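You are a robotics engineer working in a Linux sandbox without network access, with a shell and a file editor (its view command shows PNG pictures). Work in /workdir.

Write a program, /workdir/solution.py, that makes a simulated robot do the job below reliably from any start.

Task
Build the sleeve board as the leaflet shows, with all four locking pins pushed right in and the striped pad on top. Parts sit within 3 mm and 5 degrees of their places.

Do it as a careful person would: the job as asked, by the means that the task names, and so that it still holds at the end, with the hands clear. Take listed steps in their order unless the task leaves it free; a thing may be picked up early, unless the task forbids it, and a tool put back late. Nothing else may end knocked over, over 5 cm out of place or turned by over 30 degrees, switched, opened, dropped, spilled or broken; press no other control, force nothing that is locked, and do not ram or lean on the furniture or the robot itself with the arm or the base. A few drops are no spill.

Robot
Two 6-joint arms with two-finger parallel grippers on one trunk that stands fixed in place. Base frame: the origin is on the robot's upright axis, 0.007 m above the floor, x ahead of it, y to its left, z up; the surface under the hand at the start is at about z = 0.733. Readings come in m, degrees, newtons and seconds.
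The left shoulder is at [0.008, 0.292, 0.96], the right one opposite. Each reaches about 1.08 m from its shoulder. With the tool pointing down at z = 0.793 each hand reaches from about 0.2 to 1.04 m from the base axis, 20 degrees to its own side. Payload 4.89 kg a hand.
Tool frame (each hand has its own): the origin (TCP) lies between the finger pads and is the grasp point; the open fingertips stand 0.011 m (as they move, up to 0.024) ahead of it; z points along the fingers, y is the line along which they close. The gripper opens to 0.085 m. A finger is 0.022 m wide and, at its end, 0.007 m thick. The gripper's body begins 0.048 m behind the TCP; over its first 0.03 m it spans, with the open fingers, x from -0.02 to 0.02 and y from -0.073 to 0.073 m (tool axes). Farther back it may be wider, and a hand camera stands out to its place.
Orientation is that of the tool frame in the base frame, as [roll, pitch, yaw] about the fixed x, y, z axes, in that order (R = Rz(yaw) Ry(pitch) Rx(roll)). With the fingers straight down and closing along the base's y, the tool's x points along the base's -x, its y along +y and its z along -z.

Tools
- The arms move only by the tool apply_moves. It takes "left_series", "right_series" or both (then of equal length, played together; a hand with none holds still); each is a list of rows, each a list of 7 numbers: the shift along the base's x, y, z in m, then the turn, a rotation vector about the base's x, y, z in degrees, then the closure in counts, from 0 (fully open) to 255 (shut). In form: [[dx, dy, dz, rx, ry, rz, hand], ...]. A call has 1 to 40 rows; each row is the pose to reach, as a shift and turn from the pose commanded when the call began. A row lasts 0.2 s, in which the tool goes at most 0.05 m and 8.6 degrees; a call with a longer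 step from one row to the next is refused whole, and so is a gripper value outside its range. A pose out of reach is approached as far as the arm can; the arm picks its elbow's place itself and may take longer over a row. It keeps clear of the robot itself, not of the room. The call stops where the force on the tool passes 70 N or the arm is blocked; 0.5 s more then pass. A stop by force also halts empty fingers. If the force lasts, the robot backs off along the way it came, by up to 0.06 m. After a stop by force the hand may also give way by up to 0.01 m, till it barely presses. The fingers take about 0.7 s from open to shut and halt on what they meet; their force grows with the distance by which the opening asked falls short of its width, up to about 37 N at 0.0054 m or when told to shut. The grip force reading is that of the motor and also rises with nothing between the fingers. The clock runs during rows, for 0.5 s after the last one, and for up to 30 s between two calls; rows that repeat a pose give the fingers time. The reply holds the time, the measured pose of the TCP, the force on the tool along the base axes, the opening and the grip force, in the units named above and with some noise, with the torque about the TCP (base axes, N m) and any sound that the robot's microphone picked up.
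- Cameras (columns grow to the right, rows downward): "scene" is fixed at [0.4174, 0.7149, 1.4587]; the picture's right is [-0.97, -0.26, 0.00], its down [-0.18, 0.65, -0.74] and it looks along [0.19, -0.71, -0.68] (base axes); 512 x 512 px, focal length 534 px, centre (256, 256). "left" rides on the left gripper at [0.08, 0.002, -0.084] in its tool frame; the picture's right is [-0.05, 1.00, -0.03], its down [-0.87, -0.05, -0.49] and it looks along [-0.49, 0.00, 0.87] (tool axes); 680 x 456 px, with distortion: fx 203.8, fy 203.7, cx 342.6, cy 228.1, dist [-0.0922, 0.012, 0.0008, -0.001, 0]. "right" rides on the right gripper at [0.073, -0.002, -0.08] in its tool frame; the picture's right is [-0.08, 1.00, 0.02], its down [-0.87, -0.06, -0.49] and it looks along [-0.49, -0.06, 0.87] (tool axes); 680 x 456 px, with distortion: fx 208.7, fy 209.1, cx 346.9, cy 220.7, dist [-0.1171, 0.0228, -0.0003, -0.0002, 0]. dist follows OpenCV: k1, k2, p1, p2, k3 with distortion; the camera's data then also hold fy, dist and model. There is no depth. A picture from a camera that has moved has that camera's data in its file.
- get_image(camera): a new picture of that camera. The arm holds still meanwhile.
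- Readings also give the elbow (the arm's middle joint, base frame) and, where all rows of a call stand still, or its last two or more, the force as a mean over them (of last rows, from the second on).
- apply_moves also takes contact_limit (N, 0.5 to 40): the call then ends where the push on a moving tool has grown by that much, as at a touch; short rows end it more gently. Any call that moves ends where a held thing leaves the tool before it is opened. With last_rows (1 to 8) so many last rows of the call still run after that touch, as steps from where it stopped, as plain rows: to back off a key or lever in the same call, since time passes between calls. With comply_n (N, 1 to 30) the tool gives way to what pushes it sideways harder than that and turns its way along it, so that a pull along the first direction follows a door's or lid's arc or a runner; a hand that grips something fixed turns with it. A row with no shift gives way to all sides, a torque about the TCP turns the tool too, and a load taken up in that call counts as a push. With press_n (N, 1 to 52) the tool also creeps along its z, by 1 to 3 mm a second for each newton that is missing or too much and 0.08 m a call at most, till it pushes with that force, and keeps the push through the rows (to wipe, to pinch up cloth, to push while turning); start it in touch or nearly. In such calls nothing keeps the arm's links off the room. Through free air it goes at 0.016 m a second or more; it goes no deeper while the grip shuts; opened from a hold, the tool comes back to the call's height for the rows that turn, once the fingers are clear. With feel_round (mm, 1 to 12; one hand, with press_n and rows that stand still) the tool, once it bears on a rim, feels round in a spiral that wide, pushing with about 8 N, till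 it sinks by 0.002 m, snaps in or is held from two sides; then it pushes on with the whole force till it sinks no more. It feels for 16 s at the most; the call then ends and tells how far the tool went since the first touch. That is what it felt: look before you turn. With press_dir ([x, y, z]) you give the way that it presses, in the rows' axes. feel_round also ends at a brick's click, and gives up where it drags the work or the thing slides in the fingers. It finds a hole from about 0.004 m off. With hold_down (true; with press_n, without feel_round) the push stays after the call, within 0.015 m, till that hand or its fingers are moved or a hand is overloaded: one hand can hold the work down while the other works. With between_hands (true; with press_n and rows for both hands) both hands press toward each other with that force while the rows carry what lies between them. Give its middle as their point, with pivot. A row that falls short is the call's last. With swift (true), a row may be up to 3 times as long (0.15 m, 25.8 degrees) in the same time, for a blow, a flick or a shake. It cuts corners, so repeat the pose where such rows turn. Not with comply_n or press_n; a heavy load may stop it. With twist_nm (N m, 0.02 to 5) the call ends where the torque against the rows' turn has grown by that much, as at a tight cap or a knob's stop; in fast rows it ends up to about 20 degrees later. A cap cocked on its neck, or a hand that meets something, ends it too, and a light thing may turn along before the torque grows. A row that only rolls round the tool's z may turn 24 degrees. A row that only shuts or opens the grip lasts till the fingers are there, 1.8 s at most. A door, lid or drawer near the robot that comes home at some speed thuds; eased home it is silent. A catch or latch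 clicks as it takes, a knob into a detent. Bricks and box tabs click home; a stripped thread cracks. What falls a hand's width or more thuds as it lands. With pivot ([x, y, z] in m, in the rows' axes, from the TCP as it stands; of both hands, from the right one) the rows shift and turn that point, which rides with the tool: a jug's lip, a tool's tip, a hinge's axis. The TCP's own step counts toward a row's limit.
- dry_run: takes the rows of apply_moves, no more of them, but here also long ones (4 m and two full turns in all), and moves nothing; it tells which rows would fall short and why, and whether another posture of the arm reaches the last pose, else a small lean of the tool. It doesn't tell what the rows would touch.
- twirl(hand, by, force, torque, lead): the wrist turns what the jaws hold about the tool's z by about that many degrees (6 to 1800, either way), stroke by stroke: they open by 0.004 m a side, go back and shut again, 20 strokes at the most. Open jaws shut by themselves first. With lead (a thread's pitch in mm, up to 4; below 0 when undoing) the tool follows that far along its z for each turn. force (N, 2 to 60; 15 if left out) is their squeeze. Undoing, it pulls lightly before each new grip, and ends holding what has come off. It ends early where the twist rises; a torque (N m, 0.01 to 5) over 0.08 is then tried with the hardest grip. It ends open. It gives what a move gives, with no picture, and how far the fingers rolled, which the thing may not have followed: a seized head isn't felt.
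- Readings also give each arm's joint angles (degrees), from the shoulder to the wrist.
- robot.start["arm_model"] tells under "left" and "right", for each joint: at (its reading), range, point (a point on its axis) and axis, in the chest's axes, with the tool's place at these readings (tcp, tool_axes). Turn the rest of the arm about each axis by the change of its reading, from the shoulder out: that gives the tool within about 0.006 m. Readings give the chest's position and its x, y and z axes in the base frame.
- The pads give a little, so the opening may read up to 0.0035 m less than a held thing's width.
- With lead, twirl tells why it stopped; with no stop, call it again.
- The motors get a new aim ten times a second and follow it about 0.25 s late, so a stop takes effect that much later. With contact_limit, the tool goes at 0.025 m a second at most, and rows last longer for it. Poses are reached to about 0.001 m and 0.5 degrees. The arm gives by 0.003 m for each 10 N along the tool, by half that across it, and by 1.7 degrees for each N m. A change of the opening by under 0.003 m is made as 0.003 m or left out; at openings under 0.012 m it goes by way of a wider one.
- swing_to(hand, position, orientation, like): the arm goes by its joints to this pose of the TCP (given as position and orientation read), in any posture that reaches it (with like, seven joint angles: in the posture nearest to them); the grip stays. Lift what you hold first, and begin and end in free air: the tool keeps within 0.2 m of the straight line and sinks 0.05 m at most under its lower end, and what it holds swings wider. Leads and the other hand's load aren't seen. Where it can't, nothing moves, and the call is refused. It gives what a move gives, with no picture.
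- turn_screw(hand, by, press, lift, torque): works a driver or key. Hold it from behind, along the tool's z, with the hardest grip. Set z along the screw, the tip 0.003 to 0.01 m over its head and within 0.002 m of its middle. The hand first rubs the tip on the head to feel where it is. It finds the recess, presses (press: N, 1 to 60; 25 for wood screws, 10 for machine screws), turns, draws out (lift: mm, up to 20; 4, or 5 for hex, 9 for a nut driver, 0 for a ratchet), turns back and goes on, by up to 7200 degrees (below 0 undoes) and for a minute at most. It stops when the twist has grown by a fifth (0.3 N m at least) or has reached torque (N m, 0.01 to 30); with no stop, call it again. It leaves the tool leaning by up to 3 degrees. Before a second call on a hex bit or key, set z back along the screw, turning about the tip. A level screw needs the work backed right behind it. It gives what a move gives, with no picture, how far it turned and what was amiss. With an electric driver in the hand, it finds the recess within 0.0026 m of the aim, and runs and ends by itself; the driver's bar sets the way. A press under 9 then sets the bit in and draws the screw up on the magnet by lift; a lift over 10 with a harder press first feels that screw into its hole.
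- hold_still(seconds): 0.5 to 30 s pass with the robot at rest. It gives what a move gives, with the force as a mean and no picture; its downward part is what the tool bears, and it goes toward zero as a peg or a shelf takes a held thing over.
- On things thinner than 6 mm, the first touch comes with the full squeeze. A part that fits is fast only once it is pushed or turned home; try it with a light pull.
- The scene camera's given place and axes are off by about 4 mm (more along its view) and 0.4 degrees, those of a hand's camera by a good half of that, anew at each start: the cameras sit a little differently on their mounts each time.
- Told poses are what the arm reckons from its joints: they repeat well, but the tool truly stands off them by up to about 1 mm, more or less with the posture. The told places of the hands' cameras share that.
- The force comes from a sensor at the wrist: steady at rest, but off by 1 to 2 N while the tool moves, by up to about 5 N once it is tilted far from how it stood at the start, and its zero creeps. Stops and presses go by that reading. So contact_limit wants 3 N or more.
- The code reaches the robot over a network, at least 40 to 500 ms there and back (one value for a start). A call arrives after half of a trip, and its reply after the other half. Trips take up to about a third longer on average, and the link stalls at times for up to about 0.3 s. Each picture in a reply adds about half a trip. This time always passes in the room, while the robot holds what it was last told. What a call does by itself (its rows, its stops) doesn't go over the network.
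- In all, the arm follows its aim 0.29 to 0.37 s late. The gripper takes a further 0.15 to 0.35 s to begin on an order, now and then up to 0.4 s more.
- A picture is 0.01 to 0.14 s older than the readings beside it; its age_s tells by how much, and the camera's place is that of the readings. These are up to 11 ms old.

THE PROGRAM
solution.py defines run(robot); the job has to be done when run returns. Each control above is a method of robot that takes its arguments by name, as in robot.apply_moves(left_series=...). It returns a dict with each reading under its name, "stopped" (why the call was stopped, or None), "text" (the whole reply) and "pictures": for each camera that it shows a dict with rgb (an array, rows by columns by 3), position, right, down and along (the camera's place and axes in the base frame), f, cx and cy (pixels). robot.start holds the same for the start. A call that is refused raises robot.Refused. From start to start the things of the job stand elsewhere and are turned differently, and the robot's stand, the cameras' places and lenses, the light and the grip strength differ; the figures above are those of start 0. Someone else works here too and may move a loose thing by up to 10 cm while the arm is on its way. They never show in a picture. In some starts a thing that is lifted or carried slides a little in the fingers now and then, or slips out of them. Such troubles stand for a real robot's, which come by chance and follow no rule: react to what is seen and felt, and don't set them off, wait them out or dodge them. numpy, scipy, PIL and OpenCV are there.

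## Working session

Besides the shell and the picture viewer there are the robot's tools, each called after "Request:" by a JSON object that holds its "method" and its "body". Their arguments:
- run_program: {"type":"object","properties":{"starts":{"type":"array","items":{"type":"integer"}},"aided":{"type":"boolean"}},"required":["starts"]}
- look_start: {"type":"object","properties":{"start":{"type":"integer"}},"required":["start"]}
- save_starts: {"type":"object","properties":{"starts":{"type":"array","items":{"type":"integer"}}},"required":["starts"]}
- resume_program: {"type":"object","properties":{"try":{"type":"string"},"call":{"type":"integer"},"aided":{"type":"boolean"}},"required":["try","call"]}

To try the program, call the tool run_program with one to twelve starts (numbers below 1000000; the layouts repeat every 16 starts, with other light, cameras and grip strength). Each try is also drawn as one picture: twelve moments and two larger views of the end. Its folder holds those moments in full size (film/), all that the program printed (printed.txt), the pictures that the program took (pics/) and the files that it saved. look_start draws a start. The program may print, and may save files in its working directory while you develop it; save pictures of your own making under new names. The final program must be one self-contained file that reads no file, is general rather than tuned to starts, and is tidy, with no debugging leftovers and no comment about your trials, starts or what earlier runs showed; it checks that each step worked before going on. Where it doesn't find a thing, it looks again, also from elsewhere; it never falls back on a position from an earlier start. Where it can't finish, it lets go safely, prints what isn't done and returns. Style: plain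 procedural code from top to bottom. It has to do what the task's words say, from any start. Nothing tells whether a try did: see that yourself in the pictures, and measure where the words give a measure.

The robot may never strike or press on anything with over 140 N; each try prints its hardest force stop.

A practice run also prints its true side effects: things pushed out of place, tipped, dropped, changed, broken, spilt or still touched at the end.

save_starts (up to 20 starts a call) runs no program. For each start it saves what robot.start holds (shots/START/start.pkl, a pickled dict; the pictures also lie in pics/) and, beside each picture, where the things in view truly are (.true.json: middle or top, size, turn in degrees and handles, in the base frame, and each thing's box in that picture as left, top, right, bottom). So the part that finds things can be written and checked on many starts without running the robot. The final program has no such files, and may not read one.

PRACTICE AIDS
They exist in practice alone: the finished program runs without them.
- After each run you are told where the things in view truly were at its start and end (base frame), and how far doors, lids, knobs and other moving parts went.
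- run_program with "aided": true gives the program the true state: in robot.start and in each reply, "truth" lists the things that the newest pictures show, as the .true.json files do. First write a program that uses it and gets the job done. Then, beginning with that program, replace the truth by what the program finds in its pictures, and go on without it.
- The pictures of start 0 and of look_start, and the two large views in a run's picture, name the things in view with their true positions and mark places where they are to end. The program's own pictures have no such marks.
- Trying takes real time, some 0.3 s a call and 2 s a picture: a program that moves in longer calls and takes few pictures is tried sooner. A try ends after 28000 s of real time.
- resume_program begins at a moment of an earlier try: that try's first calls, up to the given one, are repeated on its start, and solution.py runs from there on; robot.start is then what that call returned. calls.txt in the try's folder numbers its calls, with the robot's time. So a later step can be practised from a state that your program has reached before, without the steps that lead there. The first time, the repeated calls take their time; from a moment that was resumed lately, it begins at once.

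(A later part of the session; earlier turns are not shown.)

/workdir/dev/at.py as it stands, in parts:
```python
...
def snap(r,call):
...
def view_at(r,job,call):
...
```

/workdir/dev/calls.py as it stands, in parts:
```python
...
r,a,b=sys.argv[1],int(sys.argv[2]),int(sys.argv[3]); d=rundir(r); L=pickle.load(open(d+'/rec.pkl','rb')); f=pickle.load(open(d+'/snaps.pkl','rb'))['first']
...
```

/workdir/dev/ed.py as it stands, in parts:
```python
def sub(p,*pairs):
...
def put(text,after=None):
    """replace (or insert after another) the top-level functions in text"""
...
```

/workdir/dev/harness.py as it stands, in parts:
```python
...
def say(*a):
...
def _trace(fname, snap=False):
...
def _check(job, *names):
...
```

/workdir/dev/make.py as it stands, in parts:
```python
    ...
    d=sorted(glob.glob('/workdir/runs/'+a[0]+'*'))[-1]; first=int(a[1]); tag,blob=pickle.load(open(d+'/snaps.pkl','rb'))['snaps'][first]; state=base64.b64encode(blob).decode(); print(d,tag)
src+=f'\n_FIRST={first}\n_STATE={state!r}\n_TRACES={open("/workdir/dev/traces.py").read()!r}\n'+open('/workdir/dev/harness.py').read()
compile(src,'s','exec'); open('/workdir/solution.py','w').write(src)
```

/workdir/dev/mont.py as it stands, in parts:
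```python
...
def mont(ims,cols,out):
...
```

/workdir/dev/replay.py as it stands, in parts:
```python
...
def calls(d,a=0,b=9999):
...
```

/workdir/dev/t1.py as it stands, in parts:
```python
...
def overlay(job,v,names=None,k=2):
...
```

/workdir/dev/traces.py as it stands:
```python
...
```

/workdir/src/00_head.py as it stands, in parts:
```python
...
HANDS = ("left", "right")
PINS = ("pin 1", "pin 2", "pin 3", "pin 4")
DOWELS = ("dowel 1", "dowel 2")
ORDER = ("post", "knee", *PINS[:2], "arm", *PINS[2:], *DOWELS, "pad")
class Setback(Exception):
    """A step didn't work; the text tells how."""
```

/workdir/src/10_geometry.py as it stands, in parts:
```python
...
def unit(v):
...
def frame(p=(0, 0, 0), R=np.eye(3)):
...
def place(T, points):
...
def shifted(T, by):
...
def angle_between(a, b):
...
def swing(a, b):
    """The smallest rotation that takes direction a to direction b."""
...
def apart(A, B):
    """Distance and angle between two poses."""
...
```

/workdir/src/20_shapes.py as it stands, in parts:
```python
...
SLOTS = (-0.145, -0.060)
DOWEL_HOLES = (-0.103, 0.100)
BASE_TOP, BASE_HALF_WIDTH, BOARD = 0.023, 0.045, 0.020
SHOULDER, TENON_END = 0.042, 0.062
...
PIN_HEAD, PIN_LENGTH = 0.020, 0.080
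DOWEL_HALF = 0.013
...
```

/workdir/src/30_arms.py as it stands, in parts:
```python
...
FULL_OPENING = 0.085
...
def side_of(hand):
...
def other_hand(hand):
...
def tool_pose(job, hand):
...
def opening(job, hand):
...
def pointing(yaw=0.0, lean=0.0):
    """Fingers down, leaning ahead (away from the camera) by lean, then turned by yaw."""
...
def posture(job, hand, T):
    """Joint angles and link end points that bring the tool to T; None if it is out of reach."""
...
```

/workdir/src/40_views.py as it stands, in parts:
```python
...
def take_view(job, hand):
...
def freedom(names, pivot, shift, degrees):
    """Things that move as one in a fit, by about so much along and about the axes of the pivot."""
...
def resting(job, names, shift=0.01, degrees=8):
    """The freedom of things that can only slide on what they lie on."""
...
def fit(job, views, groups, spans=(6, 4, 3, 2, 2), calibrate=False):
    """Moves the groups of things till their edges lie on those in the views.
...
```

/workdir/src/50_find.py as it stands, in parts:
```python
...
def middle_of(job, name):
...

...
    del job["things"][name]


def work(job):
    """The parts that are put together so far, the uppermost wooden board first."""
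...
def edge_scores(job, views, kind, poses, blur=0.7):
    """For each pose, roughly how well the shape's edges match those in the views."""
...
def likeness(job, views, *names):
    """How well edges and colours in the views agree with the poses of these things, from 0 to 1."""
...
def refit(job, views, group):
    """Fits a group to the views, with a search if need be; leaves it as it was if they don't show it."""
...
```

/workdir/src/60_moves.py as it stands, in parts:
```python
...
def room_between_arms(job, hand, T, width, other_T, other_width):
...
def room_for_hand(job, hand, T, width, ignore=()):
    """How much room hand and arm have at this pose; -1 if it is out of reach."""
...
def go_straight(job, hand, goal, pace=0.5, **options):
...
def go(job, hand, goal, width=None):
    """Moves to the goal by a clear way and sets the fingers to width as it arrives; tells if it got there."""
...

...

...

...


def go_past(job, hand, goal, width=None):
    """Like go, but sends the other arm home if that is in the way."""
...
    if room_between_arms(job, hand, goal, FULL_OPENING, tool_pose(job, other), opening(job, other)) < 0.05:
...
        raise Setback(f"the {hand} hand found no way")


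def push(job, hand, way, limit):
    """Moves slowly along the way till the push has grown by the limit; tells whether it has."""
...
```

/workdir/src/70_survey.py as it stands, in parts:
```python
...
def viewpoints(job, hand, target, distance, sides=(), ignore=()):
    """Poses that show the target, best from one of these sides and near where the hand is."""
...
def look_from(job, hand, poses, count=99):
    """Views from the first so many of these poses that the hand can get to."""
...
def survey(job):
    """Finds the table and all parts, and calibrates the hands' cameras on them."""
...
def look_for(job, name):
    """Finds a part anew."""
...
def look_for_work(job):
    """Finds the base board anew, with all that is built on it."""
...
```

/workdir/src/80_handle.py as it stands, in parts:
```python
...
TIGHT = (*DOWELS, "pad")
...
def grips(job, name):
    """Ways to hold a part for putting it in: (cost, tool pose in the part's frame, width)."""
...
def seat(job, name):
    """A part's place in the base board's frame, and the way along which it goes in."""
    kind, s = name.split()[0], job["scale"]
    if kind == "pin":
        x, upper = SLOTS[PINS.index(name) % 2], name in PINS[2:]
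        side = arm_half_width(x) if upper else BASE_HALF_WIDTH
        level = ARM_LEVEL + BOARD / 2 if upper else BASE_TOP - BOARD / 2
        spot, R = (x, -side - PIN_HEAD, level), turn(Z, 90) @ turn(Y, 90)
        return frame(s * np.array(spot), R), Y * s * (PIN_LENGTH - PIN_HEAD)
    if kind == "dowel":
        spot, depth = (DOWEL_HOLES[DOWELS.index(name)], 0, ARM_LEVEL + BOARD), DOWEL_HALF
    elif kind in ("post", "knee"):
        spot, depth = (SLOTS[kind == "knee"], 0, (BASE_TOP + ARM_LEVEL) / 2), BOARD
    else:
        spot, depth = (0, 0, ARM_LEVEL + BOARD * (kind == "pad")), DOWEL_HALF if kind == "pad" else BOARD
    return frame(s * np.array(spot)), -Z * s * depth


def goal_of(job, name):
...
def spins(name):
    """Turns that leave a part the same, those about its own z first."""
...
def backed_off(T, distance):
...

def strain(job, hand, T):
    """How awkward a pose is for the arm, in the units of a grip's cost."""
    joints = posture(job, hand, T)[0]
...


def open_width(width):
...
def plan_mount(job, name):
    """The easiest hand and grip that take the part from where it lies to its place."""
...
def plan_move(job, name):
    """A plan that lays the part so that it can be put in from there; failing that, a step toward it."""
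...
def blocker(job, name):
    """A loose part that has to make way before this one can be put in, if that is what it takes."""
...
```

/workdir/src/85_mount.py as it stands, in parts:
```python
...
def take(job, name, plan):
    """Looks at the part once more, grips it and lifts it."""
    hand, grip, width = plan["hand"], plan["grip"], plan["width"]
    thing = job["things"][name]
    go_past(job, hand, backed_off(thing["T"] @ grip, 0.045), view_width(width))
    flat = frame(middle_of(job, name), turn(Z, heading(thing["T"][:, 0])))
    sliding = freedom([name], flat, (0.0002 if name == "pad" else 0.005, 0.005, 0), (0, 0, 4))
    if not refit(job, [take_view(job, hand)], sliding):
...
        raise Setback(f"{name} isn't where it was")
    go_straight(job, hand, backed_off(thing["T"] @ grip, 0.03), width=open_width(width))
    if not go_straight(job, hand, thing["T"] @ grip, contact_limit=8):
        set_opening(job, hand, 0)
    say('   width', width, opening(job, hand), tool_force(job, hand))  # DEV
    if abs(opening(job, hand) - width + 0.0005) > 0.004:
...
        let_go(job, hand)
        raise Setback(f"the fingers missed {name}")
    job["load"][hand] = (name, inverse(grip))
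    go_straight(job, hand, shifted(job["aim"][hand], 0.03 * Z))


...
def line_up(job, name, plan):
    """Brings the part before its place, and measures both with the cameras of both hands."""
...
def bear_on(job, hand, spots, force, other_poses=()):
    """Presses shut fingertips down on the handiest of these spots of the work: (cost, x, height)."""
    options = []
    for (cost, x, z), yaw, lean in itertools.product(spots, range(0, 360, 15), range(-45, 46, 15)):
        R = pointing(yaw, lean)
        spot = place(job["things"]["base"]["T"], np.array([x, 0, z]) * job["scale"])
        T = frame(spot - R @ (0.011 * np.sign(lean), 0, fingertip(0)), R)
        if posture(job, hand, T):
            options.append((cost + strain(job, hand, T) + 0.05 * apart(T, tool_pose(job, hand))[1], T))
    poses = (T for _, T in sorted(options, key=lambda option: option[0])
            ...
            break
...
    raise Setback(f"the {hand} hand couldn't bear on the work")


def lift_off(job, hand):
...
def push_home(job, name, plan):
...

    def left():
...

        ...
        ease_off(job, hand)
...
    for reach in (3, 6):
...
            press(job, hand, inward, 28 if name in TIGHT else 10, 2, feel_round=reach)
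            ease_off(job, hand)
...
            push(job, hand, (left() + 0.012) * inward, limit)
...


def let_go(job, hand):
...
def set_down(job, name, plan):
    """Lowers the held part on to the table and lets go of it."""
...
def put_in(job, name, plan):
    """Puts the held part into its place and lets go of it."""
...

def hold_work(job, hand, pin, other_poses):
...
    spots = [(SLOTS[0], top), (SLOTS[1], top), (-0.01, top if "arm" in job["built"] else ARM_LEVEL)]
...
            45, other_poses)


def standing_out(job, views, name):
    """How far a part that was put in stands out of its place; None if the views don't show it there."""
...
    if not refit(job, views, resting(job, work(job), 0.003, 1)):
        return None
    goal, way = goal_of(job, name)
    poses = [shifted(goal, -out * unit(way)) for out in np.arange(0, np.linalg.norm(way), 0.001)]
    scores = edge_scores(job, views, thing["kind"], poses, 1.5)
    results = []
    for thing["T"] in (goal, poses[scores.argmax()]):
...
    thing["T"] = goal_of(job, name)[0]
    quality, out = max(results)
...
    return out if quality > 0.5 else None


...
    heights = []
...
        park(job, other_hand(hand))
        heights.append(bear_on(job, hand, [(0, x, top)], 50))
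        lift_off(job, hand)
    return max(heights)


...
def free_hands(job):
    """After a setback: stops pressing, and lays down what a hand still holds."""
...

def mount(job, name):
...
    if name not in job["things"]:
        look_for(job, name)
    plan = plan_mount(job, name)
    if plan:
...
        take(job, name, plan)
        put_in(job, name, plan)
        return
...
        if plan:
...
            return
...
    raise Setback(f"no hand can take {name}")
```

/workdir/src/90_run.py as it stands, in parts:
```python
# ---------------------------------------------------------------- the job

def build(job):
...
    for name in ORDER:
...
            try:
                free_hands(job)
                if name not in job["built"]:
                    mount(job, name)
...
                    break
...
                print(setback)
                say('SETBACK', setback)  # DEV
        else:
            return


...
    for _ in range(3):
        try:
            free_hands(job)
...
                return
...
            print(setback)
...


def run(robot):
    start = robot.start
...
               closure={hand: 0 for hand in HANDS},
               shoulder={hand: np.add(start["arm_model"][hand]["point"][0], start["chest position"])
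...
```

View /workdir/v/a.png

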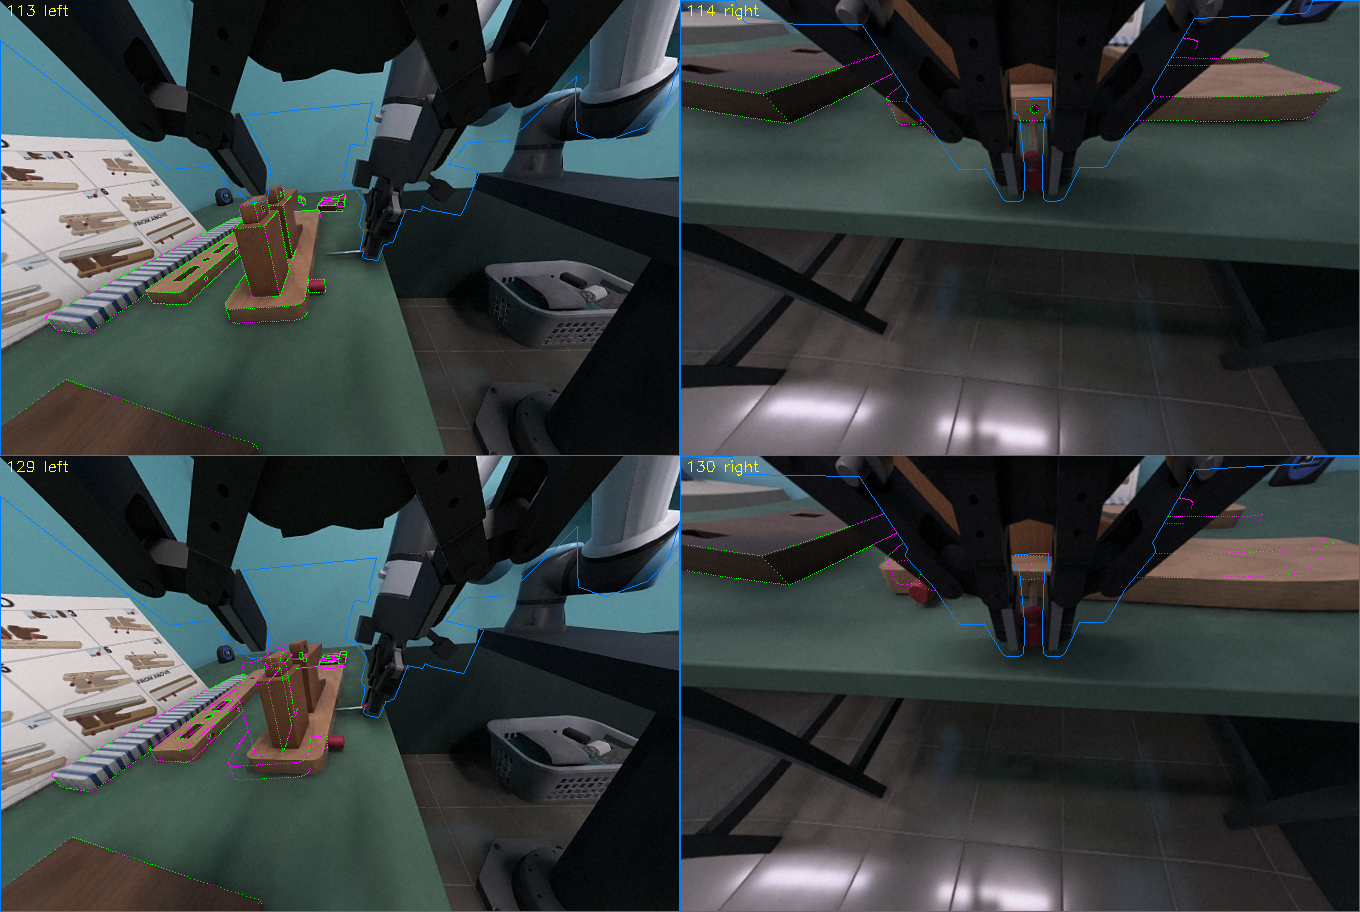

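```bash
cd /workdir && export OPENBLAS_NUM_THREADS=1
python3 - <<'E'
import sys; sys.path.insert(0,'dev')
from ed import *
sub('20','ARM_LEVEL = BASE_TOP + 2 * SHOULDER','ARM_LEVEL = BASE_TOP + 2 * SHOULDER + 0.0008')
sub('80','(SLOTS[kind == "knee"], 0, BASE_TOP + SHOULDER)','(SLOTS[kind == "knee"], 0, (BASE_TOP + ARM_LEVEL) / 2)')
put('''
def strain(job, hand, T):
    """How awkward a pose is for the arm, in the units of a grip's cost."""
    joints = posture(job, hand, T)[0]
    stretch = max(35 - joints[2], 0) + max(joints[2] - 148, 0) + max(abs(joints[5]) - 150, 0)
    crossing = max(-side_of(hand) * T[1, 3] - 0.12, 0)
    return (0.3 * stretch + 0.02 * abs(joints[5]) + 0.3 * angle_between(T[:3, 2], -Z) + 60 * crossing
            + 10 * job["hindered"].count(hand))
''')
put('''
def park(job, hand, other_poses=()):
    """Takes a hand out of the way, also of the other hand at these poses."""
    homes = [frame((x, side_of(hand) * y, job["table"] + z), pointing())
             for x, y, z in ((0.36, 0.42, 0.30), (0.52, 0.46, 0.40), (0.68, 0.46, 0.45))]

    def room(home):
        return min([0.06] + [room_between_arms(job, hand, home, FULL_OPENING, T, FULL_OPENING) for T in other_poses])

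    return any(apart(tool_pose(job, hand), home)[0] < 0.03 or go(job, hand, home)
               for home in sorted(homes, key=room, reverse=True))


def go_past(job, hand, goal, width=None):
    """Like go, but sends the other arm home if that is in the way."""
    other, poses = other_hand(hand), [goal, tool_pose(job, hand)]
    if room_between_arms(job, hand, goal, FULL_OPENING, tool_pose(job, other), opening(job, other)) < 0.05:
        park(job, other, poses)
    if not (go(job, hand, goal, width) or (park(job, other, poses) and go(job, hand, goal, width))):
        job["hindered"].append(hand)
        raise Setback(f"the {hand} hand found no way")
''')
put('''
def lose(job, name):
    """Forgets a part's pose, but for the spot near which to look for it."""
    job["lost"][name] = middle_of(job, name)
    del job["things"][name]
''', after='middle_of')
sub('60','''                job["lost"][name] = job["things"].pop(name)["T"][:3, 3]
''','''                lose(job, name)
''')
sub('85','''        job["lost"][name] = job["things"].pop(name)["T"][:3, 3]
        raise''','''        lose(job, name)
        raise''','''        job["lost"][name] = job["things"].pop(name)["T"][:3, 3]
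        let_go''','''        lose(job, name)
        let_go''','''        let_go(job, hand)
        job["lost"][name] = job["things"].pop(name)["T"][:3, 3]
''','''        let_go(job, hand)
        lose(job, name)
''','''    for reach in (3, 6):
        if left() > depth - (0.006 if name in PINS else 0.003):
''','''    entered = depth - (0.006 if name in PINS else 0.003)
    for reach in (3, 6):
        if left() > entered:
''','''    if name in TIGHT or left() > depth - 0.003:
        return left() < depth - 0.003
    for limit in (11, 15, 22):
        if left() > 0.003:
            push(job, hand, (left() + 0.012) * inward, limit)
    return left() < 0.005
''','''    if name in TIGHT or left() > entered:
        return left() < entered
    for limit, near_enough in ((12, 0.001), (16, 0.003), (22, 0.003)):
        if left() > near_enough:
            push(job, hand, (left() + 0.012) * inward, limit)
    return left() < (0.03 if name in PINS else 0.005)
''')
put('''
def hold_work(job, hand, pin, other_poses):
    """Holds the work down over this pin or nearer to the board's middle, so that it can't swivel."""
    top, line = ARM_LEVEL + BOARD, SLOTS[PINS.index(pin) % 2]
    spots = [(SLOTS[0], top), (SLOTS[1], top), (-0.01, top if "arm" in job["built"] else ARM_LEVEL)]
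    bear_on(job, hand, [(200 * (x - line), x, z + BOARD * ("pad" in job["built"])) for x, z in spots if x >= line],
            45, other_poses)


def standing_out(job, views, name):
    """How far a part that was put in stands out of its place; None if the views don't show it there."""
    thing, others = job["things"][name], [other for other in work(job) if other != name]
    if not refit(job, views, resting(job, work(job), 0.003, 1)):
        return None
    goal, way = goal_of(job, name)
    poses = [shifted(goal, -out * unit(way)) for out in np.arange(0, np.linalg.norm(way), 0.001)]
    scores = edge_scores(job, views, thing["kind"], poses, 1.5)
    results = []
    for thing["T"] in (goal, poses[scores.argmax()]):
        fit(job, views, [freedom([name], frame(R=swing(Z + 0.001 * X, way)), (0.0003, 0.0003, 0.003), 0),
                         resting(job, others, 0.002, 1)], (4, 3, 2))
        out = (goal_of(job, name)[0] - thing["T"])[:3, 3] @ unit(way)
        results.append((likeness(job, views, name) - 0.1 * len(results), out))
    thing["T"] = goal_of(job, name)[0]
    quality, out = max(results)
    say('   out', name, (np.array(results) * (100, 1000)).ravel()); _check(job, name)  # DEV
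    return out if quality > 0.5 else None


def press_home(job, name):
    """Presses a part right down with the fingertips; tells how far it still stands out."""
    top = ARM_LEVEL + BOARD + BOARD * (name == "pad") + DOWEL_HALF * (name in DOWELS)
    heights = []
    for x in {"pad": DOWEL_HOLES, "arm": DOWEL_HOLES[:1]}.get(name, [seat(job, name)[0][0, 3] / job["scale"]]):
        spot = place(job["things"]["base"]["T"], (x, 0, top))
        hand = min(HANDS, key=lambda hand: np.linalg.norm(tool_pose(job, hand)[:3, 3] - spot) + job["hindered"].count(hand))
        park(job, other_hand(hand))
        heights.append(bear_on(job, hand, [(0, x, top)], 50))
        lift_off(job, hand)
    return max(heights)


def push_pin_home(job, name, out):
    """Pushes a pin that stands out by so much right in with the shut fingertips."""
    goal, way = goal_of(job, name)
    job["things"][name]["T"] = shifted(goal, -out * unit(way))
    stroke = (out + 0.03) * unit(way)
    options = [(cost + strain(job, hand, T), hand, T)
               for (cost, grip, _), spin, hand in itertools.product(grips(job, name), spins(name), HANDS)
               for T in [shifted(goal, -stroke) @ spin @ grip]
               if T[2, 2] < -0.3 and room_for_hand(job, hand, T, 0) > 0.001]
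    if not options:
        raise Setback(f"no hand can get at {name}")
    _, hand, T = min(options, key=lambda option: option[0])
    go_past(job, hand, backed_off(T, 0.04), 0)
    go_straight(job, hand, T, contact_limit=8)
    hold_work(job, other_hand(hand), name, [T, shifted(T, stroke - 0.017 * unit(way))])
    for limit in (12, 20):
        push(job, hand, T[:3, 3] + stroke - 0.005 * unit(way) - job["aim"][hand][:3, 3], limit)
    job["things"][name]["T"] = goal
    go_straight(job, hand, backed_off(T, 0.04), width=0.045)
    lift_off(job, other_hand(hand))


def side_views(job, name):
    """Views of a part's place from two sides."""
    goal, way = goal_of(job, name)
    lengthwise, crosswise = job["things"]["base"]["T"][:3, :2].T
    sides = [Z - 0.5 * crosswise + 1.2 * lengthwise, Z - 0.5 * crosswise - 1.2 * lengthwise]
    if name not in PINS:
        sides = [Z + 1.5 * crosswise, Z - 1.5 * crosswise]
    views = []
    for side in sides:
        hand = min(HANDS, key=lambda hand: np.linalg.norm(job["shoulder"][hand] - goal[:3, 3] - 0.1 * side))
        park(job, other_hand(hand))
        views += look_from(job, hand, viewpoints(job, hand, goal[:3, 3], 0.2, [side], [name]), 1)
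    return views


def secure(job, name):
    """Checks that a part which was put in is there, and gets it right home."""
    pressed_home = name in TIGHT and any(press_home(job, name) < 0.0018 for _ in range(3))
    for _ in range(3):
        out = standing_out(job, [take_view(job, hand) for hand in HANDS], name)
        if out is None or (out > 0.002 and not pressed_home):
            views = side_views(job, name)
            if not refit(job, views, resting(job, work(job))):
                look_for_work(job)
            out = standing_out(job, views, name)
        if out is None:
            job["built"].remove(name)
            lose(job, name)
            raise Setback(f"{name} isn't in its place")
        if out < 0.002 or pressed_home:
            job["secured"].append(name)
            return
        if name in PINS:
            push_pin_home(job, name, out)
        else:
            pressed_home = press_home(job, name) < 0.0018
''')
put('''
def mount(job, name):
    """One try at a part: puts it in, or else lays it or what is in its way so that the next try can."""
    if name not in job["things"]:
        look_for(job, name)
    plan = plan_mount(job, name)
    if plan:
        say('  plan', plan['hand'], plan['grip'][:3, 2]); _check(job, name)  # DEV
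        take(job, name, plan)
        put_in(job, name, plan)
        return
    for moved in filter(None, (blocker(job, name), name)):
        plan = plan_move(job, moved)
        if plan:
            say('  move', moved, plan['hand'], plan['grip'][:3, 2], plan['spot'][:3, 3] * 1000); _check(job, moved)  # DEV
            take(job, moved, plan)
            line_up(job, moved, plan)
            set_down(job, moved, plan)
            return
    lose(job, name)
    raise Setback(f"no hand can take {name}")
''')
sub('85','''            break
    raise Setback(f"the {hand} hand couldn't bear''','''            break
    job["hindered"].append(hand)
    raise Setback(f"the {hand} hand couldn't bear''')
open('src/90_run.py','w').write('''# ---------------------------------------------------------------- the job

def build(job):
    """Puts the parts in, in the leaflet's order, with several tries for each."""
    for name in ORDER:
        job["hindered"] = []
        for _ in range(8):
            try:
                free_hands(job)
                if name not in job["built"]:
                    mount(job, name)
                if name in job["built"]:
                    if name in job["secured"]: break  # DEV
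                    secure(job, name)
                    break
            except (Setback, job["robot"].Refused) as setback:
                print(setback)
                say('SETBACK', setback)  # DEV
        else:
            return


def withdraw(job):
    """Lets go of everything and takes both hands clear of the work."""
    for _ in range(3):
        try:
            free_hands(job)
            if all([park(job, hand) for hand in HANDS]):
                return
        except (Setback, job["robot"].Refused) as setback:
            print(setback)
    print("the hands couldn't be taken clear")


def run(robot):
    start = robot.start
    job = dict(robot=robot, reading=start, table=0.74, scale=1.0, bare=False,
               things={}, lost={}, load={}, built=["base"], secured=[], hindered=[], calibrated=set(),
               mount={hand: np.zeros(6) for hand in HANDS}, table_tint={hand: [] for hand in HANDS},
               closure={hand: 0 for hand in HANDS},
               shoulder={hand: np.add(start["arm_model"][hand]["point"][0], start["chest position"])
                         for hand in HANDS})
    job["aim"] = {hand: tool_pose(job, hand) for hand in HANDS}
    if survey(job):
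        say(job['table'], job['scale'], {h: m * 1000 for h, m in job['mount'].items()}, 'missing', set(ORDER) - set(job['things']))  # DEV
        build(job)
    else:
        print("the base board is nowhere to be seen")
    withdraw(job)
    undone = [name for name in ORDER if name not in job["secured"]]
    print("not done, or not seen to be home: " + ", ".join(undone) if undone else "the sleeve board is built")
''')
open('dev/traces.py','w').write("for _f in ('mount','secure'): _trace(_f, True)\n")
E
grep -n "^def " src/85_mount.py | tr '\n' ' '; python3 dev/make.py; dev/tr 018_start8 | grep -v "refit\|width" | grep -A12 "mount pin 2" | head -40 | cut -c1-130
```

```text
3:def take(job, name, plan): 25:def put_pose(job, name, plan): 31:def line_up(job, name, plan): 61:def bear_on(job, hand, spots, force, other_poses=()): 85:def lift_off(job, hand): 90:def push_home(job, name, plan): 119:def let_go(job, hand): 126:def set_down(job, name, plan): 134:def put_in(job, name, plan): 157:def hold_work(job, hand, pin, other_poses): 165:def standing_out(job, views, name): 185:def press_home(job, name): 198:def push_pin_home(job, name, out): 220:def side_views(job, name): 235:def secure(job, name): 258:def free_hands(job): 273:def mount(job, name): 90 >> mount pin 2
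90 plan right [ 0. 0. -1.] [460. 320. 740.]
105 mount pin 2 -> False
105 >> mount pin 2
105 plan right [ 1. -0. 0.3] False
115 ERR pin 2 [ 2.2 -0.6 -0.3] 84 90
119 bear [-5.7 -2.1 47.1] [-0.2 -0.6 -1.3] [-0.7 -0.8 0.1]
119 at [ -0.2 -64.5 0.5] F [-0.3 -0.4 0. ] ['press_n', 'press_dir', 'hold_down'] 
120 at [-0.2 -1.6 0.4] F [ 0.4 -3.4 -0.1] ['contact_limit'] CONTACT
126 out pin 2 [[83.6 -0.2]
 [73.6 -0.3]]
126 mount pin 2 -> True
126 >> mount arm
126 plan right [ 0. 0. -1.] False
139 at [-0.1 -0. 24. ] F [ 0.3 -0.3 -2.1] ['contact_limit'] 
140 at [ 0.4 -0.2 2.1] F [-0.2 -0.4 -1. ] ['contact_limit'] CONTACT
144 out arm [[99.5 1.7]
 [89.5 1.7]]
144 mount arm -> True
144 >> mount pin 3
144 plan right [ 1. -0. 0.3] False
154 ERR pin 3 [ 2.7 -0.7 -0.1] 83 90
158 bear [-1.3 -5. 45.3] [ 0.5 -0.5 -1.2] [-0.3 -2.4 0.4]
158 at [ -0.6 -64.5 0.8] F [ 0.1 -0.5 -0.7] ['press_n', 'press_dir', 'hold_down'] 
```

Request:
{"method": "run_program", "body": {"starts": [1,2,3,4,5,6,7,9,10,11,12,13], "aided": true}}

```text
start 1: the program did not end by itself; ended at 68 s after 26 calls; force stops 0; side effects: none; picture: runs/019_start1/film.png
truly, at the start (base frame, m): base board middle [0.473, 0.058, 0.761], turned -106.0 degrees; straight post middle [0.452, 0.304, 0.809], turned -112.0 degrees; knee post middle [0.814, 0.333, 0.765], turned -107.0 degrees; arm board middle [0.682, 0.036, 0.759], turned -96.0 degrees; locking pin middle [0.412, -0.221, 0.766], turned -63.0 degrees; locking pin middle [0.433, -0.264, 0.766], turned -63.0 degrees; locking pin middle [0.455, -0.307, 0.766], turned -63.0 degrees; locking pin middle [0.477, -0.35, 0.766], turned -63.0 degrees; dowel middle [0.673, -0.302, 0.762], turned 60.0 degrees; dowel middle [0.618, -0.228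, 0.762], turned 172.0 degrees; striped pad middle [0.614, 0.116, 0.759], turned -94.0 degrees; pin rest middle [0.445, -0.285, 0.759], turned -63.0 degrees; post holder middle [0.581, 0.484, 0.762], turned -107.0 degrees; sleeve board leaflet middle [0.874, 0.004, 0.876], turned -99.0 degrees; tape measure middle [0.882, -0.463, 0.783], turned -131.0 degrees
truly, at the end (base frame, m): base board middle [0.473, 0.058, 0.761], turned -106.0 degrees; straight post middle [0.452, 0.304, 0.809], turned -112.0 degrees; knee post middle [0.814, 0.333, 0.765], turned -107.0 degrees; arm board middle [0.682, 0.036, 0.759], turned -96.0 degrees; locking pin middle [0.412, -0.221, 0.766], turned -63.0 degrees; locking pin middle [0.433, -0.264, 0.766], turned -63.0 degrees; locking pin middle [0.455, -0.307, 0.766], turned -63.0 degrees; locking pin middle [0.477, -0.35, 0.766], turned -63.0 degrees; dowel middle [0.673, -0.302, 0.762], turned 60.0 degrees; dowel middle [0.618, -0.228, 0.762], turned 172.0 degrees; striped pad middle [0.614, 0.116, 0.759], turned -94.0 degrees; post holder middle [0.581, 0.484, 0.762], turned -107.0 degrees; pin rest middle [0.445, -0.285, 0.759], turned -63.0 degrees

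start 2: the program ran to its end; ended at 818 s after 299 calls; force stops 0; side effects: none; picture: runs/019_start2/film.png
truly, at the start (base frame, m): base board middle [0.74, -0.002, 0.753], turned -80.0 degrees; straight post middle [0.652, 0.239, 0.805], turned 179.0 degrees; knee post middle [0.74, 0.569, 0.758], turned -112.0 degrees; arm board middle [0.872, -0.018, 0.752], turned -88.0 degrees; locking pin middle [0.709, -0.278, 0.759], turned -87.0 degrees; locking pin middle [0.713, -0.329, 0.759], turned -87.0 degrees; locking pin middle [0.716, -0.38, 0.759], turned -87.0 degrees; locking pin middle [0.719, -0.432, 0.759], turned -87.0 degrees; dowel middle [0.856, -0.398, 0.755], turned -102.0 degrees; dowel middle [0.83, -0.362, 0.755], turned 48.0 degrees; striped pad middle [0.952, 0.041, 0.752], turned -90.0 degrees; pin rest middle [0.715, -0.355, 0.752], turned -87.0 degrees; post holder middle [0.746, 0.374, 0.754], turned -93.0 degrees
truly, at the end (base frame, m): base board middle [0.739, 0.002, 0.753], turned -80.0 degrees; straight post middle [0.714, 0.149, 0.809], turned 99.0 degrees; knee post middle [0.734, 0.027, 0.809], turned -80.0 degrees; arm board middle [0.738, 0.003, 0.863], turned -81.0 degrees; locking pin middle [0.705, 0.148, 0.864], turned -80.0 degrees; locking pin middle [0.721, 0.062, 0.864], turned -80.0 degrees; locking pin middle [0.703, 0.059, 0.755], turned -80.0 degrees; locking pin middle [0.688, 0.145, 0.756], turned -80.0 degrees; striped pad middle [0.737, 0.003, 0.884], turned -81.0 degrees
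pad doesn't lie in the fingers as it should
the sleeve board is built
real 1976 s, cpu 134 s

start 3: the simulator could not run this start; take another

start 4: the program ran to its end; ended at 558 s after 200 calls; force stops 0; side effects: sb pin2 is still touched; picture: runs/019_start4/film.png
truly, at the start (base frame, m): base board middle [0.751, 0.05, 0.749], turned -87.0 degrees; straight post middle [0.653, 0.352, 0.799], turned 9.0 degrees; knee post middle [0.944, 0.522, 0.793], turned 99.0 degrees; arm board middle [0.865, 0.078, 0.747], turned -92.0 degrees; locking pin middle [0.767, -0.201, 0.754], turned -127.0 degrees; locking pin middle [0.737, -0.241, 0.754], turned -127.0 degrees; locking pin middle [0.707, -0.28, 0.754], turned -127.0 degrees; locking pin middle [0.677, -0.32, 0.754], turned -127.0 degrees; dowel middle [0.863, -0.283, 0.75], turned 173.0 degrees; dowel middle [0.806, -0.434, 0.75], turned -40.0 degrees; striped pad middle [0.985, -0.051, 0.747], turned -79.0 degrees; pin rest middle [0.723, -0.261, 0.747], turned -127.0 degrees
truly, at the end (base frame, m): base board middle [0.755, 0.051, 0.749], turned -90.0 degrees; straight post middle [0.754, 0.196, 0.803], turned -90.0 degrees; knee post middle [0.755, 0.075, 0.803], turned -90.0 degrees; arm board middle [0.755, 0.051, 0.855], turned -90.0 degrees; locking pin middle [0.729, 0.195, 0.75], turned -89.0 degrees; locking pin middle [0.729, 0.11, 0.75], turned -89.0 degrees; locking pin middle [0.683, 0.111, 0.855], turned -89.0 degrees; locking pin middle [0.745, 0.195, 0.855], turned -89.0 degrees; dowel middle [0.863, -0.283, 0.75], turned 173.0 degrees; dowel middle [0.806, -0.434, 0.75], turned -40.0 degrees; striped pad middle [0.985, -0.051, 0.747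], turned -79.0 degrees; post holder middle [0.766, 0.47, 0.75], turned -108.0 degrees; pin rest middle [0.722, -0.262, 0.747], turned -128.0 degrees
the left hand couldn't bear on the work
the left hand couldn't bear on the work
the right hand found no way
the right hand found no way
the right hand found no way
the right hand found no way
the right hand found no way
the right hand found no way
the right hand found no way
the right hand found no way
the right hand found no way
the hands couldn't be taken clear
not done, or not seen to be home: pin 4, dowel 1, dowel 2, pad
real 1423 s, cpu 146 s

start 5: the simulator could not run this start; take another

start 6: the simulator could not run this start; take another

start 7: the program ran to its end; ended at 765 s after 281 calls; force stops 0; side effects: none; picture: runs/019_start7/film.png
truly, at the start (base frame, m): base board middle [0.619, 0.041, 0.76], turned -81.0 degrees; straight post middle [0.796, 0.296, 0.814], turned 55.0 degrees; knee post middle [0.474, 0.366, 0.808], turned 101.0 degrees; arm board middle [0.842, 0.019, 0.758], turned 90.0 degrees; locking pin middle [0.729, -0.236, 0.766], turned -97.0 degrees; locking pin middle [0.723, -0.29, 0.766], turned -97.0 degrees; locking pin middle [0.716, -0.343, 0.766], turned -97.0 degrees; locking pin middle [0.71, -0.397, 0.766], turned -97.0 degrees; dowel middle [0.587, -0.225, 0.762], turned -50.0 degrees; dowel middle [0.51, -0.282, 0.762], turned 135.0 degrees; striped pad middle [0.748, 0.033, 0.758], turned 94.0 degrees; post holder middle [0.615, 0.417, 0.761], turned -81.0 degrees; pin rest middle [0.721, -0.317, 0.758], turned -97.0 degrees; sleeve board leaflet middle [0.988, -0.005, 0.873], turned -88.0 degrees
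truly, at the end (base frame, m): base board middle [0.619, 0.041, 0.76], turned -81.0 degrees; straight post middle [0.594, 0.195, 0.818], turned -81.0 degrees; knee post middle [0.615, 0.067, 0.818], turned -81.0 degrees; arm board middle [0.619, 0.042, 0.875], turned -81.0 degrees; locking pin middle [0.582, 0.101, 0.762], turned -81.0 degrees; locking pin middle [0.585, 0.194, 0.875], turned -81.0 degrees; locking pin middle [0.601, 0.104, 0.874], turned -80.0 degrees; locking pin middle [0.567, 0.191, 0.762], turned -81.0 degrees; striped pad middle [0.618, 0.042, 0.896], turned -81.0 degrees; post holder middle [0.615, 0.417, 0.761], turned -81.0 degrees
the sleeve board is built
real 1850 s, cpu 147 s

start 9: the simulator could not run this start; take another

start 10: the program ran to its end; ended at 371 s after 104 calls; force stops 0; side effects: none; picture: runs/019_start10/film.png
truly, at the start (base frame, m): base board middle [0.397, 0.045, 0.761], turned -87.0 degrees; straight post middle [0.329, 0.41, 0.812], turned 118.0 degrees; knee post middle [0.619, 0.299, 0.807], turned -123.0 degrees; arm board middle [0.526, 0.044, 0.759], turned -90.0 degrees; locking pin middle [0.354, -0.209, 0.766], turned -84.0 degrees; locking pin middle [0.359, -0.26, 0.766], turned -84.0 degrees; locking pin middle [0.364, -0.311, 0.766], turned -84.0 degrees; locking pin middle [0.369, -0.362, 0.766], turned -84.0 degrees; dowel middle [0.461, -0.216, 0.762], turned 171.0 degrees; dowel middle [0.501, -0.263, 0.762], turned -70.0 degrees; striped pad middle [0.634, 0.018, 0.759], turned -96.0 degrees; tape measure middle [0.838, -0.488, 0.781], turned -56.0 degrees; sleeve board leaflet middle [0.784, -0.093, 0.875], turned -92.0 degrees; pin rest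 middle [0.363, -0.285, 0.759], turned -84.0 degrees
truly, at the end (base frame, m): base board middle [0.399, 0.046, 0.761], turned -87.0 degrees; straight post middle [0.393, 0.195, 0.816], turned -87.0 degrees; knee post middle [0.398, 0.071, 0.816], turned -87.0 degrees; arm board middle [0.526, 0.044, 0.759], turned -90.0 degrees; locking pin middle [0.367, 0.194, 0.763], turned -87.0 degrees; locking pin middle [0.359, -0.261, 0.766], turned -85.0 degrees; locking pin middle [0.364, -0.312, 0.766], turned -85.0 degrees; locking pin middle [0.369, -0.363, 0.766], turned -85.0 degrees; dowel middle [0.461, -0.216, 0.762], turned 171.0 degrees; dowel middle [0.501, -0.263, 0.762], turned -70.0 degrees; striped pad middle [0.634, 0.018, 0.759], turned -96.0 degrees; pin rest middle [0.363, -0.286, 0.759], turned -85.0 degrees; post holder middle [0.516, 0.419, 0.762], turned -104.0 degrees
no hand can take pin 1
no hand can take pin 1
the left hand found no way
the left hand found no way
the left hand found no way
the left hand found no way
the left hand found no way
the left hand found no way
the left hand found no way
the left hand found no way
not done, or not seen to be home: pin 2, arm, pin 3, pin 4, dowel 1, dowel 2, pad
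real 1089 s, cpu 162 s

start 11: the simulator could not run this start; take another

start 12: the program ran to its end; ended at 885 s after 327 calls; force stops 0; side effects: none; picture: runs/019_start12/film.png
truly, at the start (base frame, m): base board middle [0.591, -0.097, 0.757], turned -81.0 degrees; straight post middle [0.812, 0.181, 0.81], turned 64.0 degrees; knee post middle [0.512, 0.237, 0.804], turned 127.0 degrees; arm board middle [0.717, -0.101, 0.756], turned -93.0 degrees; locking pin middle [0.547, -0.414, 0.763], turned -117.0 degrees; locking pin middle [0.523, -0.46, 0.763], turned -117.0 degrees; locking pin middle [0.499, -0.507, 0.763], turned -118.0 degrees; locking pin middle [0.475, -0.554, 0.763], turned -117.0 degrees; dowel middle [0.825, -0.425, 0.759], turned -88.0 degrees; dowel middle [0.493, -0.315, 0.759], turned -25.0 degrees; striped pad middle [0.794, -0.114, 0.755], turned -94.0 degrees; pin rest middle [0.512, -0.484, 0.755], turned -117.0 degrees
truly, at the end (base frame, m): base board middle [0.6, -0.093, 0.757], turned -83.0 degrees; straight post middle [0.58, 0.058, 0.814], turned -83.0 degrees; knee post middle [0.597, -0.068, 0.814], turned -83.0 degrees; arm board middle [0.6, -0.094, 0.869], turned -83.0 degrees; locking pin middle [0.571, 0.056, 0.869], turned -82.0 degrees; locking pin middle [0.566, -0.034, 0.759], turned -82.0 degrees; locking pin middle [0.584, -0.032, 0.869], turned -82.0 degrees; locking pin middle [0.554, 0.054, 0.759], turned -82.0 degrees; dowel middle [0.643, -0.381, 0.751], turned -119.0 degrees; dowel middle [0.586, 0.013, 0.879], turned 8.0 degrees; striped pad middle [0.76, -0.071, 0.755], turned -90.0 degrees; pin rest middle [0.512, -0.485, 0.755], turned -117.0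 degrees; post holder middle [0.63, 0.279, 0.758], turned -50.0 degrees
dowel 2 slipped out of the fingers
the fingers missed dowel 2
the fingers missed dowel 2
the fingers missed dowel 2
the fingers missed dowel 2
the fingers missed dowel 2
the fingers missed dowel 2
not done, or not seen to be home: dowel 2, pad
real 1963 s, cpu 150 s

start 13: the simulator could not run this start; take another
```

```bash
cd /workdir; ls runs | grep 019; tail -3 runs/019_start1/printed.txt; ls runs/019_start3 runs/019_start1; cat /sys/fs/cgroup/memory.events /sys/fs/cgroup/memory.peak 2>/dev/null; dmesg 2>/dev/null | tail -3; free -m; df -h /workdir | tail -1
```

```text
019_start1
019_start10
019_start11
019_start12
019_start13
019_start2
019_start3
019_start4
019_start5
019_start6
019_start7
019_start9
runs/019_start1:
calls.txt
film
film.png
pics
printed.txt
solution.py

runs/019_start3:
pics
printed.txt
solution.py
               total        used        free      shared  buff/cache   available
Mem:            3984         289        3769          13          99        3695
Swap:              0           0           0
/dev/vda        252G  2.1G   80G   3% /
```

```bash
cd /workdir && dev/tr 019_start4 | grep -v "refit\|width\| -> " | sed -n '/mount pin 1/,$p' | head -60 | cut -c1-110; echo; dev/tr 019_start10 | grep -v "refit\|width\| -> " | sed -n '/mount pin 1/,$p' | head -24 | cut -c1-110
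```

```text
73 >> mount pin 1
73 plan left [1. 0. 0.3]
85 ERR pin 1 [-1.6 -0.7 -0.5] -87 90
89 bear [ 1.8 -0.2 42.8] [ 1. -0.2 0.7] [ 0.6 -0.8 0.1]
89 at [ 0.5 -64.5 0.7] F [ 0.9 0.3 -0. ] ['press_n', 'press_dir', 'hold_down'] 
90 at [ 0.4 -51.3 -0.3] F [ 1.8 4.8 -2. ] ['contact_limit'] CONTACT
91 at [0.5 4.9 0.1] F [ 1.7 1. -2.3] ['contact_limit'] CONTACT
97 >> secure pin 1
99 out pin 1 [97. 0.1 87. 0.2]
99 >> mount pin 2
99 plan right [1. 0. 0.3]
114 bear [-4.6 0.4 46.2] [-0.1 -0.5 -0.1] [-0.6 -0. 0.3]
114 at [ 0.8 -64.6 0.7] F [ 0.4 -0.3 0.9] ['press_n', 'press_dir', 'hold_down'] 
115 at [-0.5 2.4 0.5] F [-2.2 3.9 1.5] ['contact_limit'] CONTACT
120 >> secure pin 2
122 out pin 2 [94.7 -0.2 84.7 -0.2]
122 >> mount arm
122 plan left [-0. -0. -1.]
135 at [-0.3 -0.3 24. ] F [-0.7 -0.4 -2.4] ['contact_limit'] 
136 at [-0.1 -0.4 1. ] F [ 0.2 -0. -1.1] ['contact_limit'] CONTACT
138 >> secure arm
140 out arm [90.5 0.5 80.5 0.5]
140 >> mount pin 3
140 plan right [1. 0. 0.3]
155 bear [-0.2 0.3 45.6] [-0.3 0.5 -0.5] [0.9 0.7 0.6]
155 at [ -0.1 -64.6 0.9] F [0.7 0.2 1.6] ['press_n', 'press_dir', 'hold_down'] 
156 at [-0.4 3.5 0.6] F [-1.6 1.6 2. ] ['contact_limit'] CONTACT
161 >> secure pin 3
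163 out pin 3 [81.4 -0.6 71.4 -0.6]
163 >> mount pin 4
163 plan right [1. 0. 0.3]
163 ERR pin 4 [-0.8 -2.1 0.6] -127 90
174 SETBACK the left hand couldn't bear on the work
179 >> mount pin 4
187 plan right [1. 0. 0.3]
199 SETBACK the left hand couldn't bear on the work
200 SETBACK the right hand found no way
200 SETBACK the right hand found no way
200 SETBACK the right hand found no way
200 SETBACK the right hand found no way
200 SETBACK the right hand found no way
200 SETBACK the right hand found no way

68 >> mount pin 1
68 SETBACK no hand can take pin 1
68 >> mount pin 1
75 SETBACK no hand can take pin 1
75 >> mount pin 1
81 plan right [ 1. -0. 0.2]
95 bear [-6.2 -4.5 46.4] [ 0.2 0.1 -0.1] [-0.4 -1.1 0.3]
95 at [ 0.1 -66.1 0.8] F [ 0.3 -0.8 0.3] ['press_n', 'press_dir', 'hold_down'] 
96 at [-0.2 3.8 -0.1] F [-0.8 2.5 -1.3] ['contact_limit'] CONTACT
100 >> secure pin 1
102 out pin 1 [93.8 -1.6 83.8 -1.4]
102 >> mount pin 2
102 plan left [ 1. -0. 0.3]
103 SETBACK the left hand found no way
103 >> mount pin 2
103 plan left [ 1. -0. 0.3]
103 SETBACK the left hand found no way
103 >> mount pin 2
103 plan left [ 1. -0. 0.3]
103 SETBACK the left hand found no way
103 >> mount pin 2
103 plan left [ 1. -0. 0.3]
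103 SETBACK the left hand found no way
103 >> mount pin 2
```

```bash
cd /workdir && export OPENBLAS_NUM_THREADS=1; dev/tr 019_start12 | grep -v " -> " | sed -n '/mount dowel 2/,$p' | head -28 | cut -c1-120; dev/tr 019_start2 | grep -v " -> " | sed -n '/mount pad/,$p' | head -28 | cut -c1-120; python3 dev/calls.py 019_start12 0 400 striped | grep striped | sed 's/F .*striped//'
```

```text
226 >> mount dowel 2
226 plan right [-0. -0. -1.]
228 refit dowel 2 1 [(0.77), (0.65)] [ 0.5 -0.6 0. ] [-0. 0. 0.5]
231 width 0.01259 0.0123 [-0.2 0. 0.1]
233 SETBACK dowel 2 slipped out of the fingers
233 >> mount dowel 2
239 move pad left [ 0. 0. -1.] [760. -70. 744.9]
241 refit pad 1 [(0.89)] [-0.1 -0.7 -0. ] [-0. -0. 0.]
244 width 0.05493 0.0552 [-0.9 0.2 -0.4]
249 refit pad 2 [(0.92)] [ 0.6 -0.2 -1.6] [1.1 0.2 0.2]
253 >> mount dowel 2
253 plan right [-0. -0.8 -0.6]
255 refit dowel 2 1 [(0.67), (0.69)] [-0.8 0. 0.9] [-0. -1.5 -0. ]
258 width 0.01259 0 [2.2 0.4 3.7]
260 SETBACK the fingers missed dowel 2
260 >> mount dowel 2
267 plan right [-0. -0.8 0.6]
269 refit dowel 2 1 [(0.72), (0.79)] [ 0.5 0. -0.9] [0. 1.1 0. ]
272 width 0.01259 0 [0.8 0.3 1.5]
274 SETBACK the fingers missed dowel 2
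274 >> mount dowel 2
280 plan right [-0. -0.8 -0.6]
282 refit dowel 2 1 [(0.74), (0.69)] [-0.3 0. 0.7] [-0. -1.4 -0. ]
285 width 0.01259 0 [ 1.7 -0.5 3.5]
287 SETBACK the fingers missed dowel 2
287 >> mount dowel 2
293 plan right [ 0. -0.8 0.6]
295 refit dowel 2 1 [(0.72), (0.76)] [-0.6 0. -1. ] [-0. 3.8 -0. ]
242 >> mount pad
242 plan left [ 0.6 0. -0.8]
244 refit pad 1 [(0.84), (0.82)] [-0.2 -1.6 -0. ] [-0. 0. 0.]
247 width 0.05368 0.054 [-1.4 2.4 0.6]
254 refit pad 2 [(0.37), (0.37)] [-6.9 0.6 -0.9] [ 0.9 -2.9 0.4]
254 SETBACK pad doesn't lie in the fingers as it should
258 >> mount pad
265 plan left [-0. -0. -1.]
267 refit pad 1 [(0.98)] [-0.1 -0.3 -0. ] [ 0. -0. -0.1]
270 width 0.05368 0.054 [-0.3 0.3 -0.9]
275 refit pad 2 [(0.85), (0.8)] [-0.3 0.1 -1. ] [-1.5 0.3 0. ]
275 refit arm 2 [(0.88)] [-0.4 -0.1 -0. ] [ 0. -0. 0.1]
276 at [-0.5 0.4 17. ] F [-1.1 -0.1 -3.1] ['contact_limit'] 
280 at [-0.9 -1.2 0.3] F [1.4 0.3 2.5] [] 
282 >> secure pad
286 bear [-2.3 0.4 50.7] [-0.4 -0.3 -0.6] [-1. -0.3 0.3]
292 bear [ 1. -4.3 50. ] [ 0.4 -1.8 1.4] [-1.3 -0.5 -0.1]
298 refit arm 2 [(0.58), (0.43)] [-1.9 -2.6 -0. ] [ 0. -0. 0.1]
298 out pad [76.9 0.3 67.6 0.6]
0 0.0 start striped ([0.794,-0.114,0.755],-94.0,0)
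244 674.0 l 1  [ 794.6 -103.9  768.9] w55.2  ([0.794,-0.113,0.756],-94.0,0)
245 675.8 l 4  [ 794.7 -104.   798.7] w55.2  ([0.794,-0.114,0.785],-94.0,0)
246 677.7 l 4  [759.1 -61.3 789.8] w55.2  ([0.759,-0.071,0.776],-90.0,0)
250 683.5 l 3 {contact_limit: 8} [760.9 -61.1 775.1] w55.2  ([0.76,-0.071,0.762],-90.0,1)
251 685.5 l 18 {contact_limit: 4} [761.1 -61.4 769.3] w55.2  ([0.76,-0.071,0.756],-90.0,1)
252 687.4 l 1  [761.1 -61.3 769.3] w69.3  ([0.76,-0.071,0.755],-90.0,0)
```

```bash
cd /workdir && export OPENBLAS_NUM_THREADS=1; python3 dev/calls.py 019_start2 246 258 striped | sed 's/F .*striped//' | cut -c1-140; cat > /tmp/a.py <<'E'
import sys; sys.path.insert(0,'/workdir/dev')
from at import *
r='019_start2'; job=snap(r,242); ims=[]
job['things']['pad']['T']=frame((0,0,0))
for c in (253,254): v=view_at(r,job,c); ims.append(overlay(job,v,k=1))
job=snap(r,282)
for c in (297,298): v=view_at(r,job,c); ims.append(overlay(job,v,k=1)); print([(n,round(likeness(job,[v],n),2)) for n in job['built']])
mont(ims,2,'/workdir/v/a.png')
E
python3 /tmp/a.py | sed 's/np.float64//g'
```

```text
246 683.4 l 4 {contact_limit: 8} [951.7  60.6 767.3] w76.4  ([0.952,0.041,0.752],-90.0,0)
247 685.9 l 1  [951.7  60.5 767.7] w54.0 F [-1.4,2.4,0.6] [0.0,-0.8,0.6] 
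248 687.8 l 4  [951.6  59.9 797.2] w54.0  ([0.952,0.041,0.781],-90.0,0)
249 693.5 l 18  [739.2  25.8 932.8] w59.6  ([0.748,0.004,0.917],-68.0,1)
250 697.4 r 14  [ 360.  -419.3 1040.3] w0.0  ([0.743,-0.003,0.916],-71.0,1)
251 699.1 l 3  [736.1  15.3 931.2] w59.2  ([0.742,-0.007,0.916],-73.0,0)
252 702.7 r 12  [ 644.8  -76.8 1011.6] w85.3  ([0.743,-0.007,0.916],-73.0,0)
253 None get_image right
254 None get_image left
255 708.3 l 13  [879.3 129.2 827.4] w59.2  ([0.883,0.106,0.812],-81.0,1)
256 714.3 l 40 {contact_limit: 4} [879.1 129.1 782.4] w59.2  ([0.883,0.107,0.766],-81.0,5)
257 716.1 l 1  [879.2 129.1 782.4] w73.9  ([0.893,0.109,0.752],-82.0,0)
258 717.9 l 4  [879.3 154.8 819.5] w73.9 F [0.3,1.2,-1.4] [-1.1,-0.1,0.8] 
[('base', (0.01)), ('post', 0.0), ('knee', 0.0), ('pin 1', 0.0), ('pin 2', (0.71)), ('arm', 0.0), ('pin 3', 0.0), ('pin 4', (0.15)), ('dowel 1', 0.0), ('dowel 2', 0.0), ('pad', (0.09))]
[('base', (0.87)), ('post', (0.46)), ('knee', (0.74)), ('pin 1', (0.66)), ('pin 2', (0.84)), ('arm', (0.25)), ('pin 3', (0.49)), ('pin 4', (0.63)), ('dowel 1', 0.0), ('dowel 2', 0.0), ('pad', (0.5))]
```

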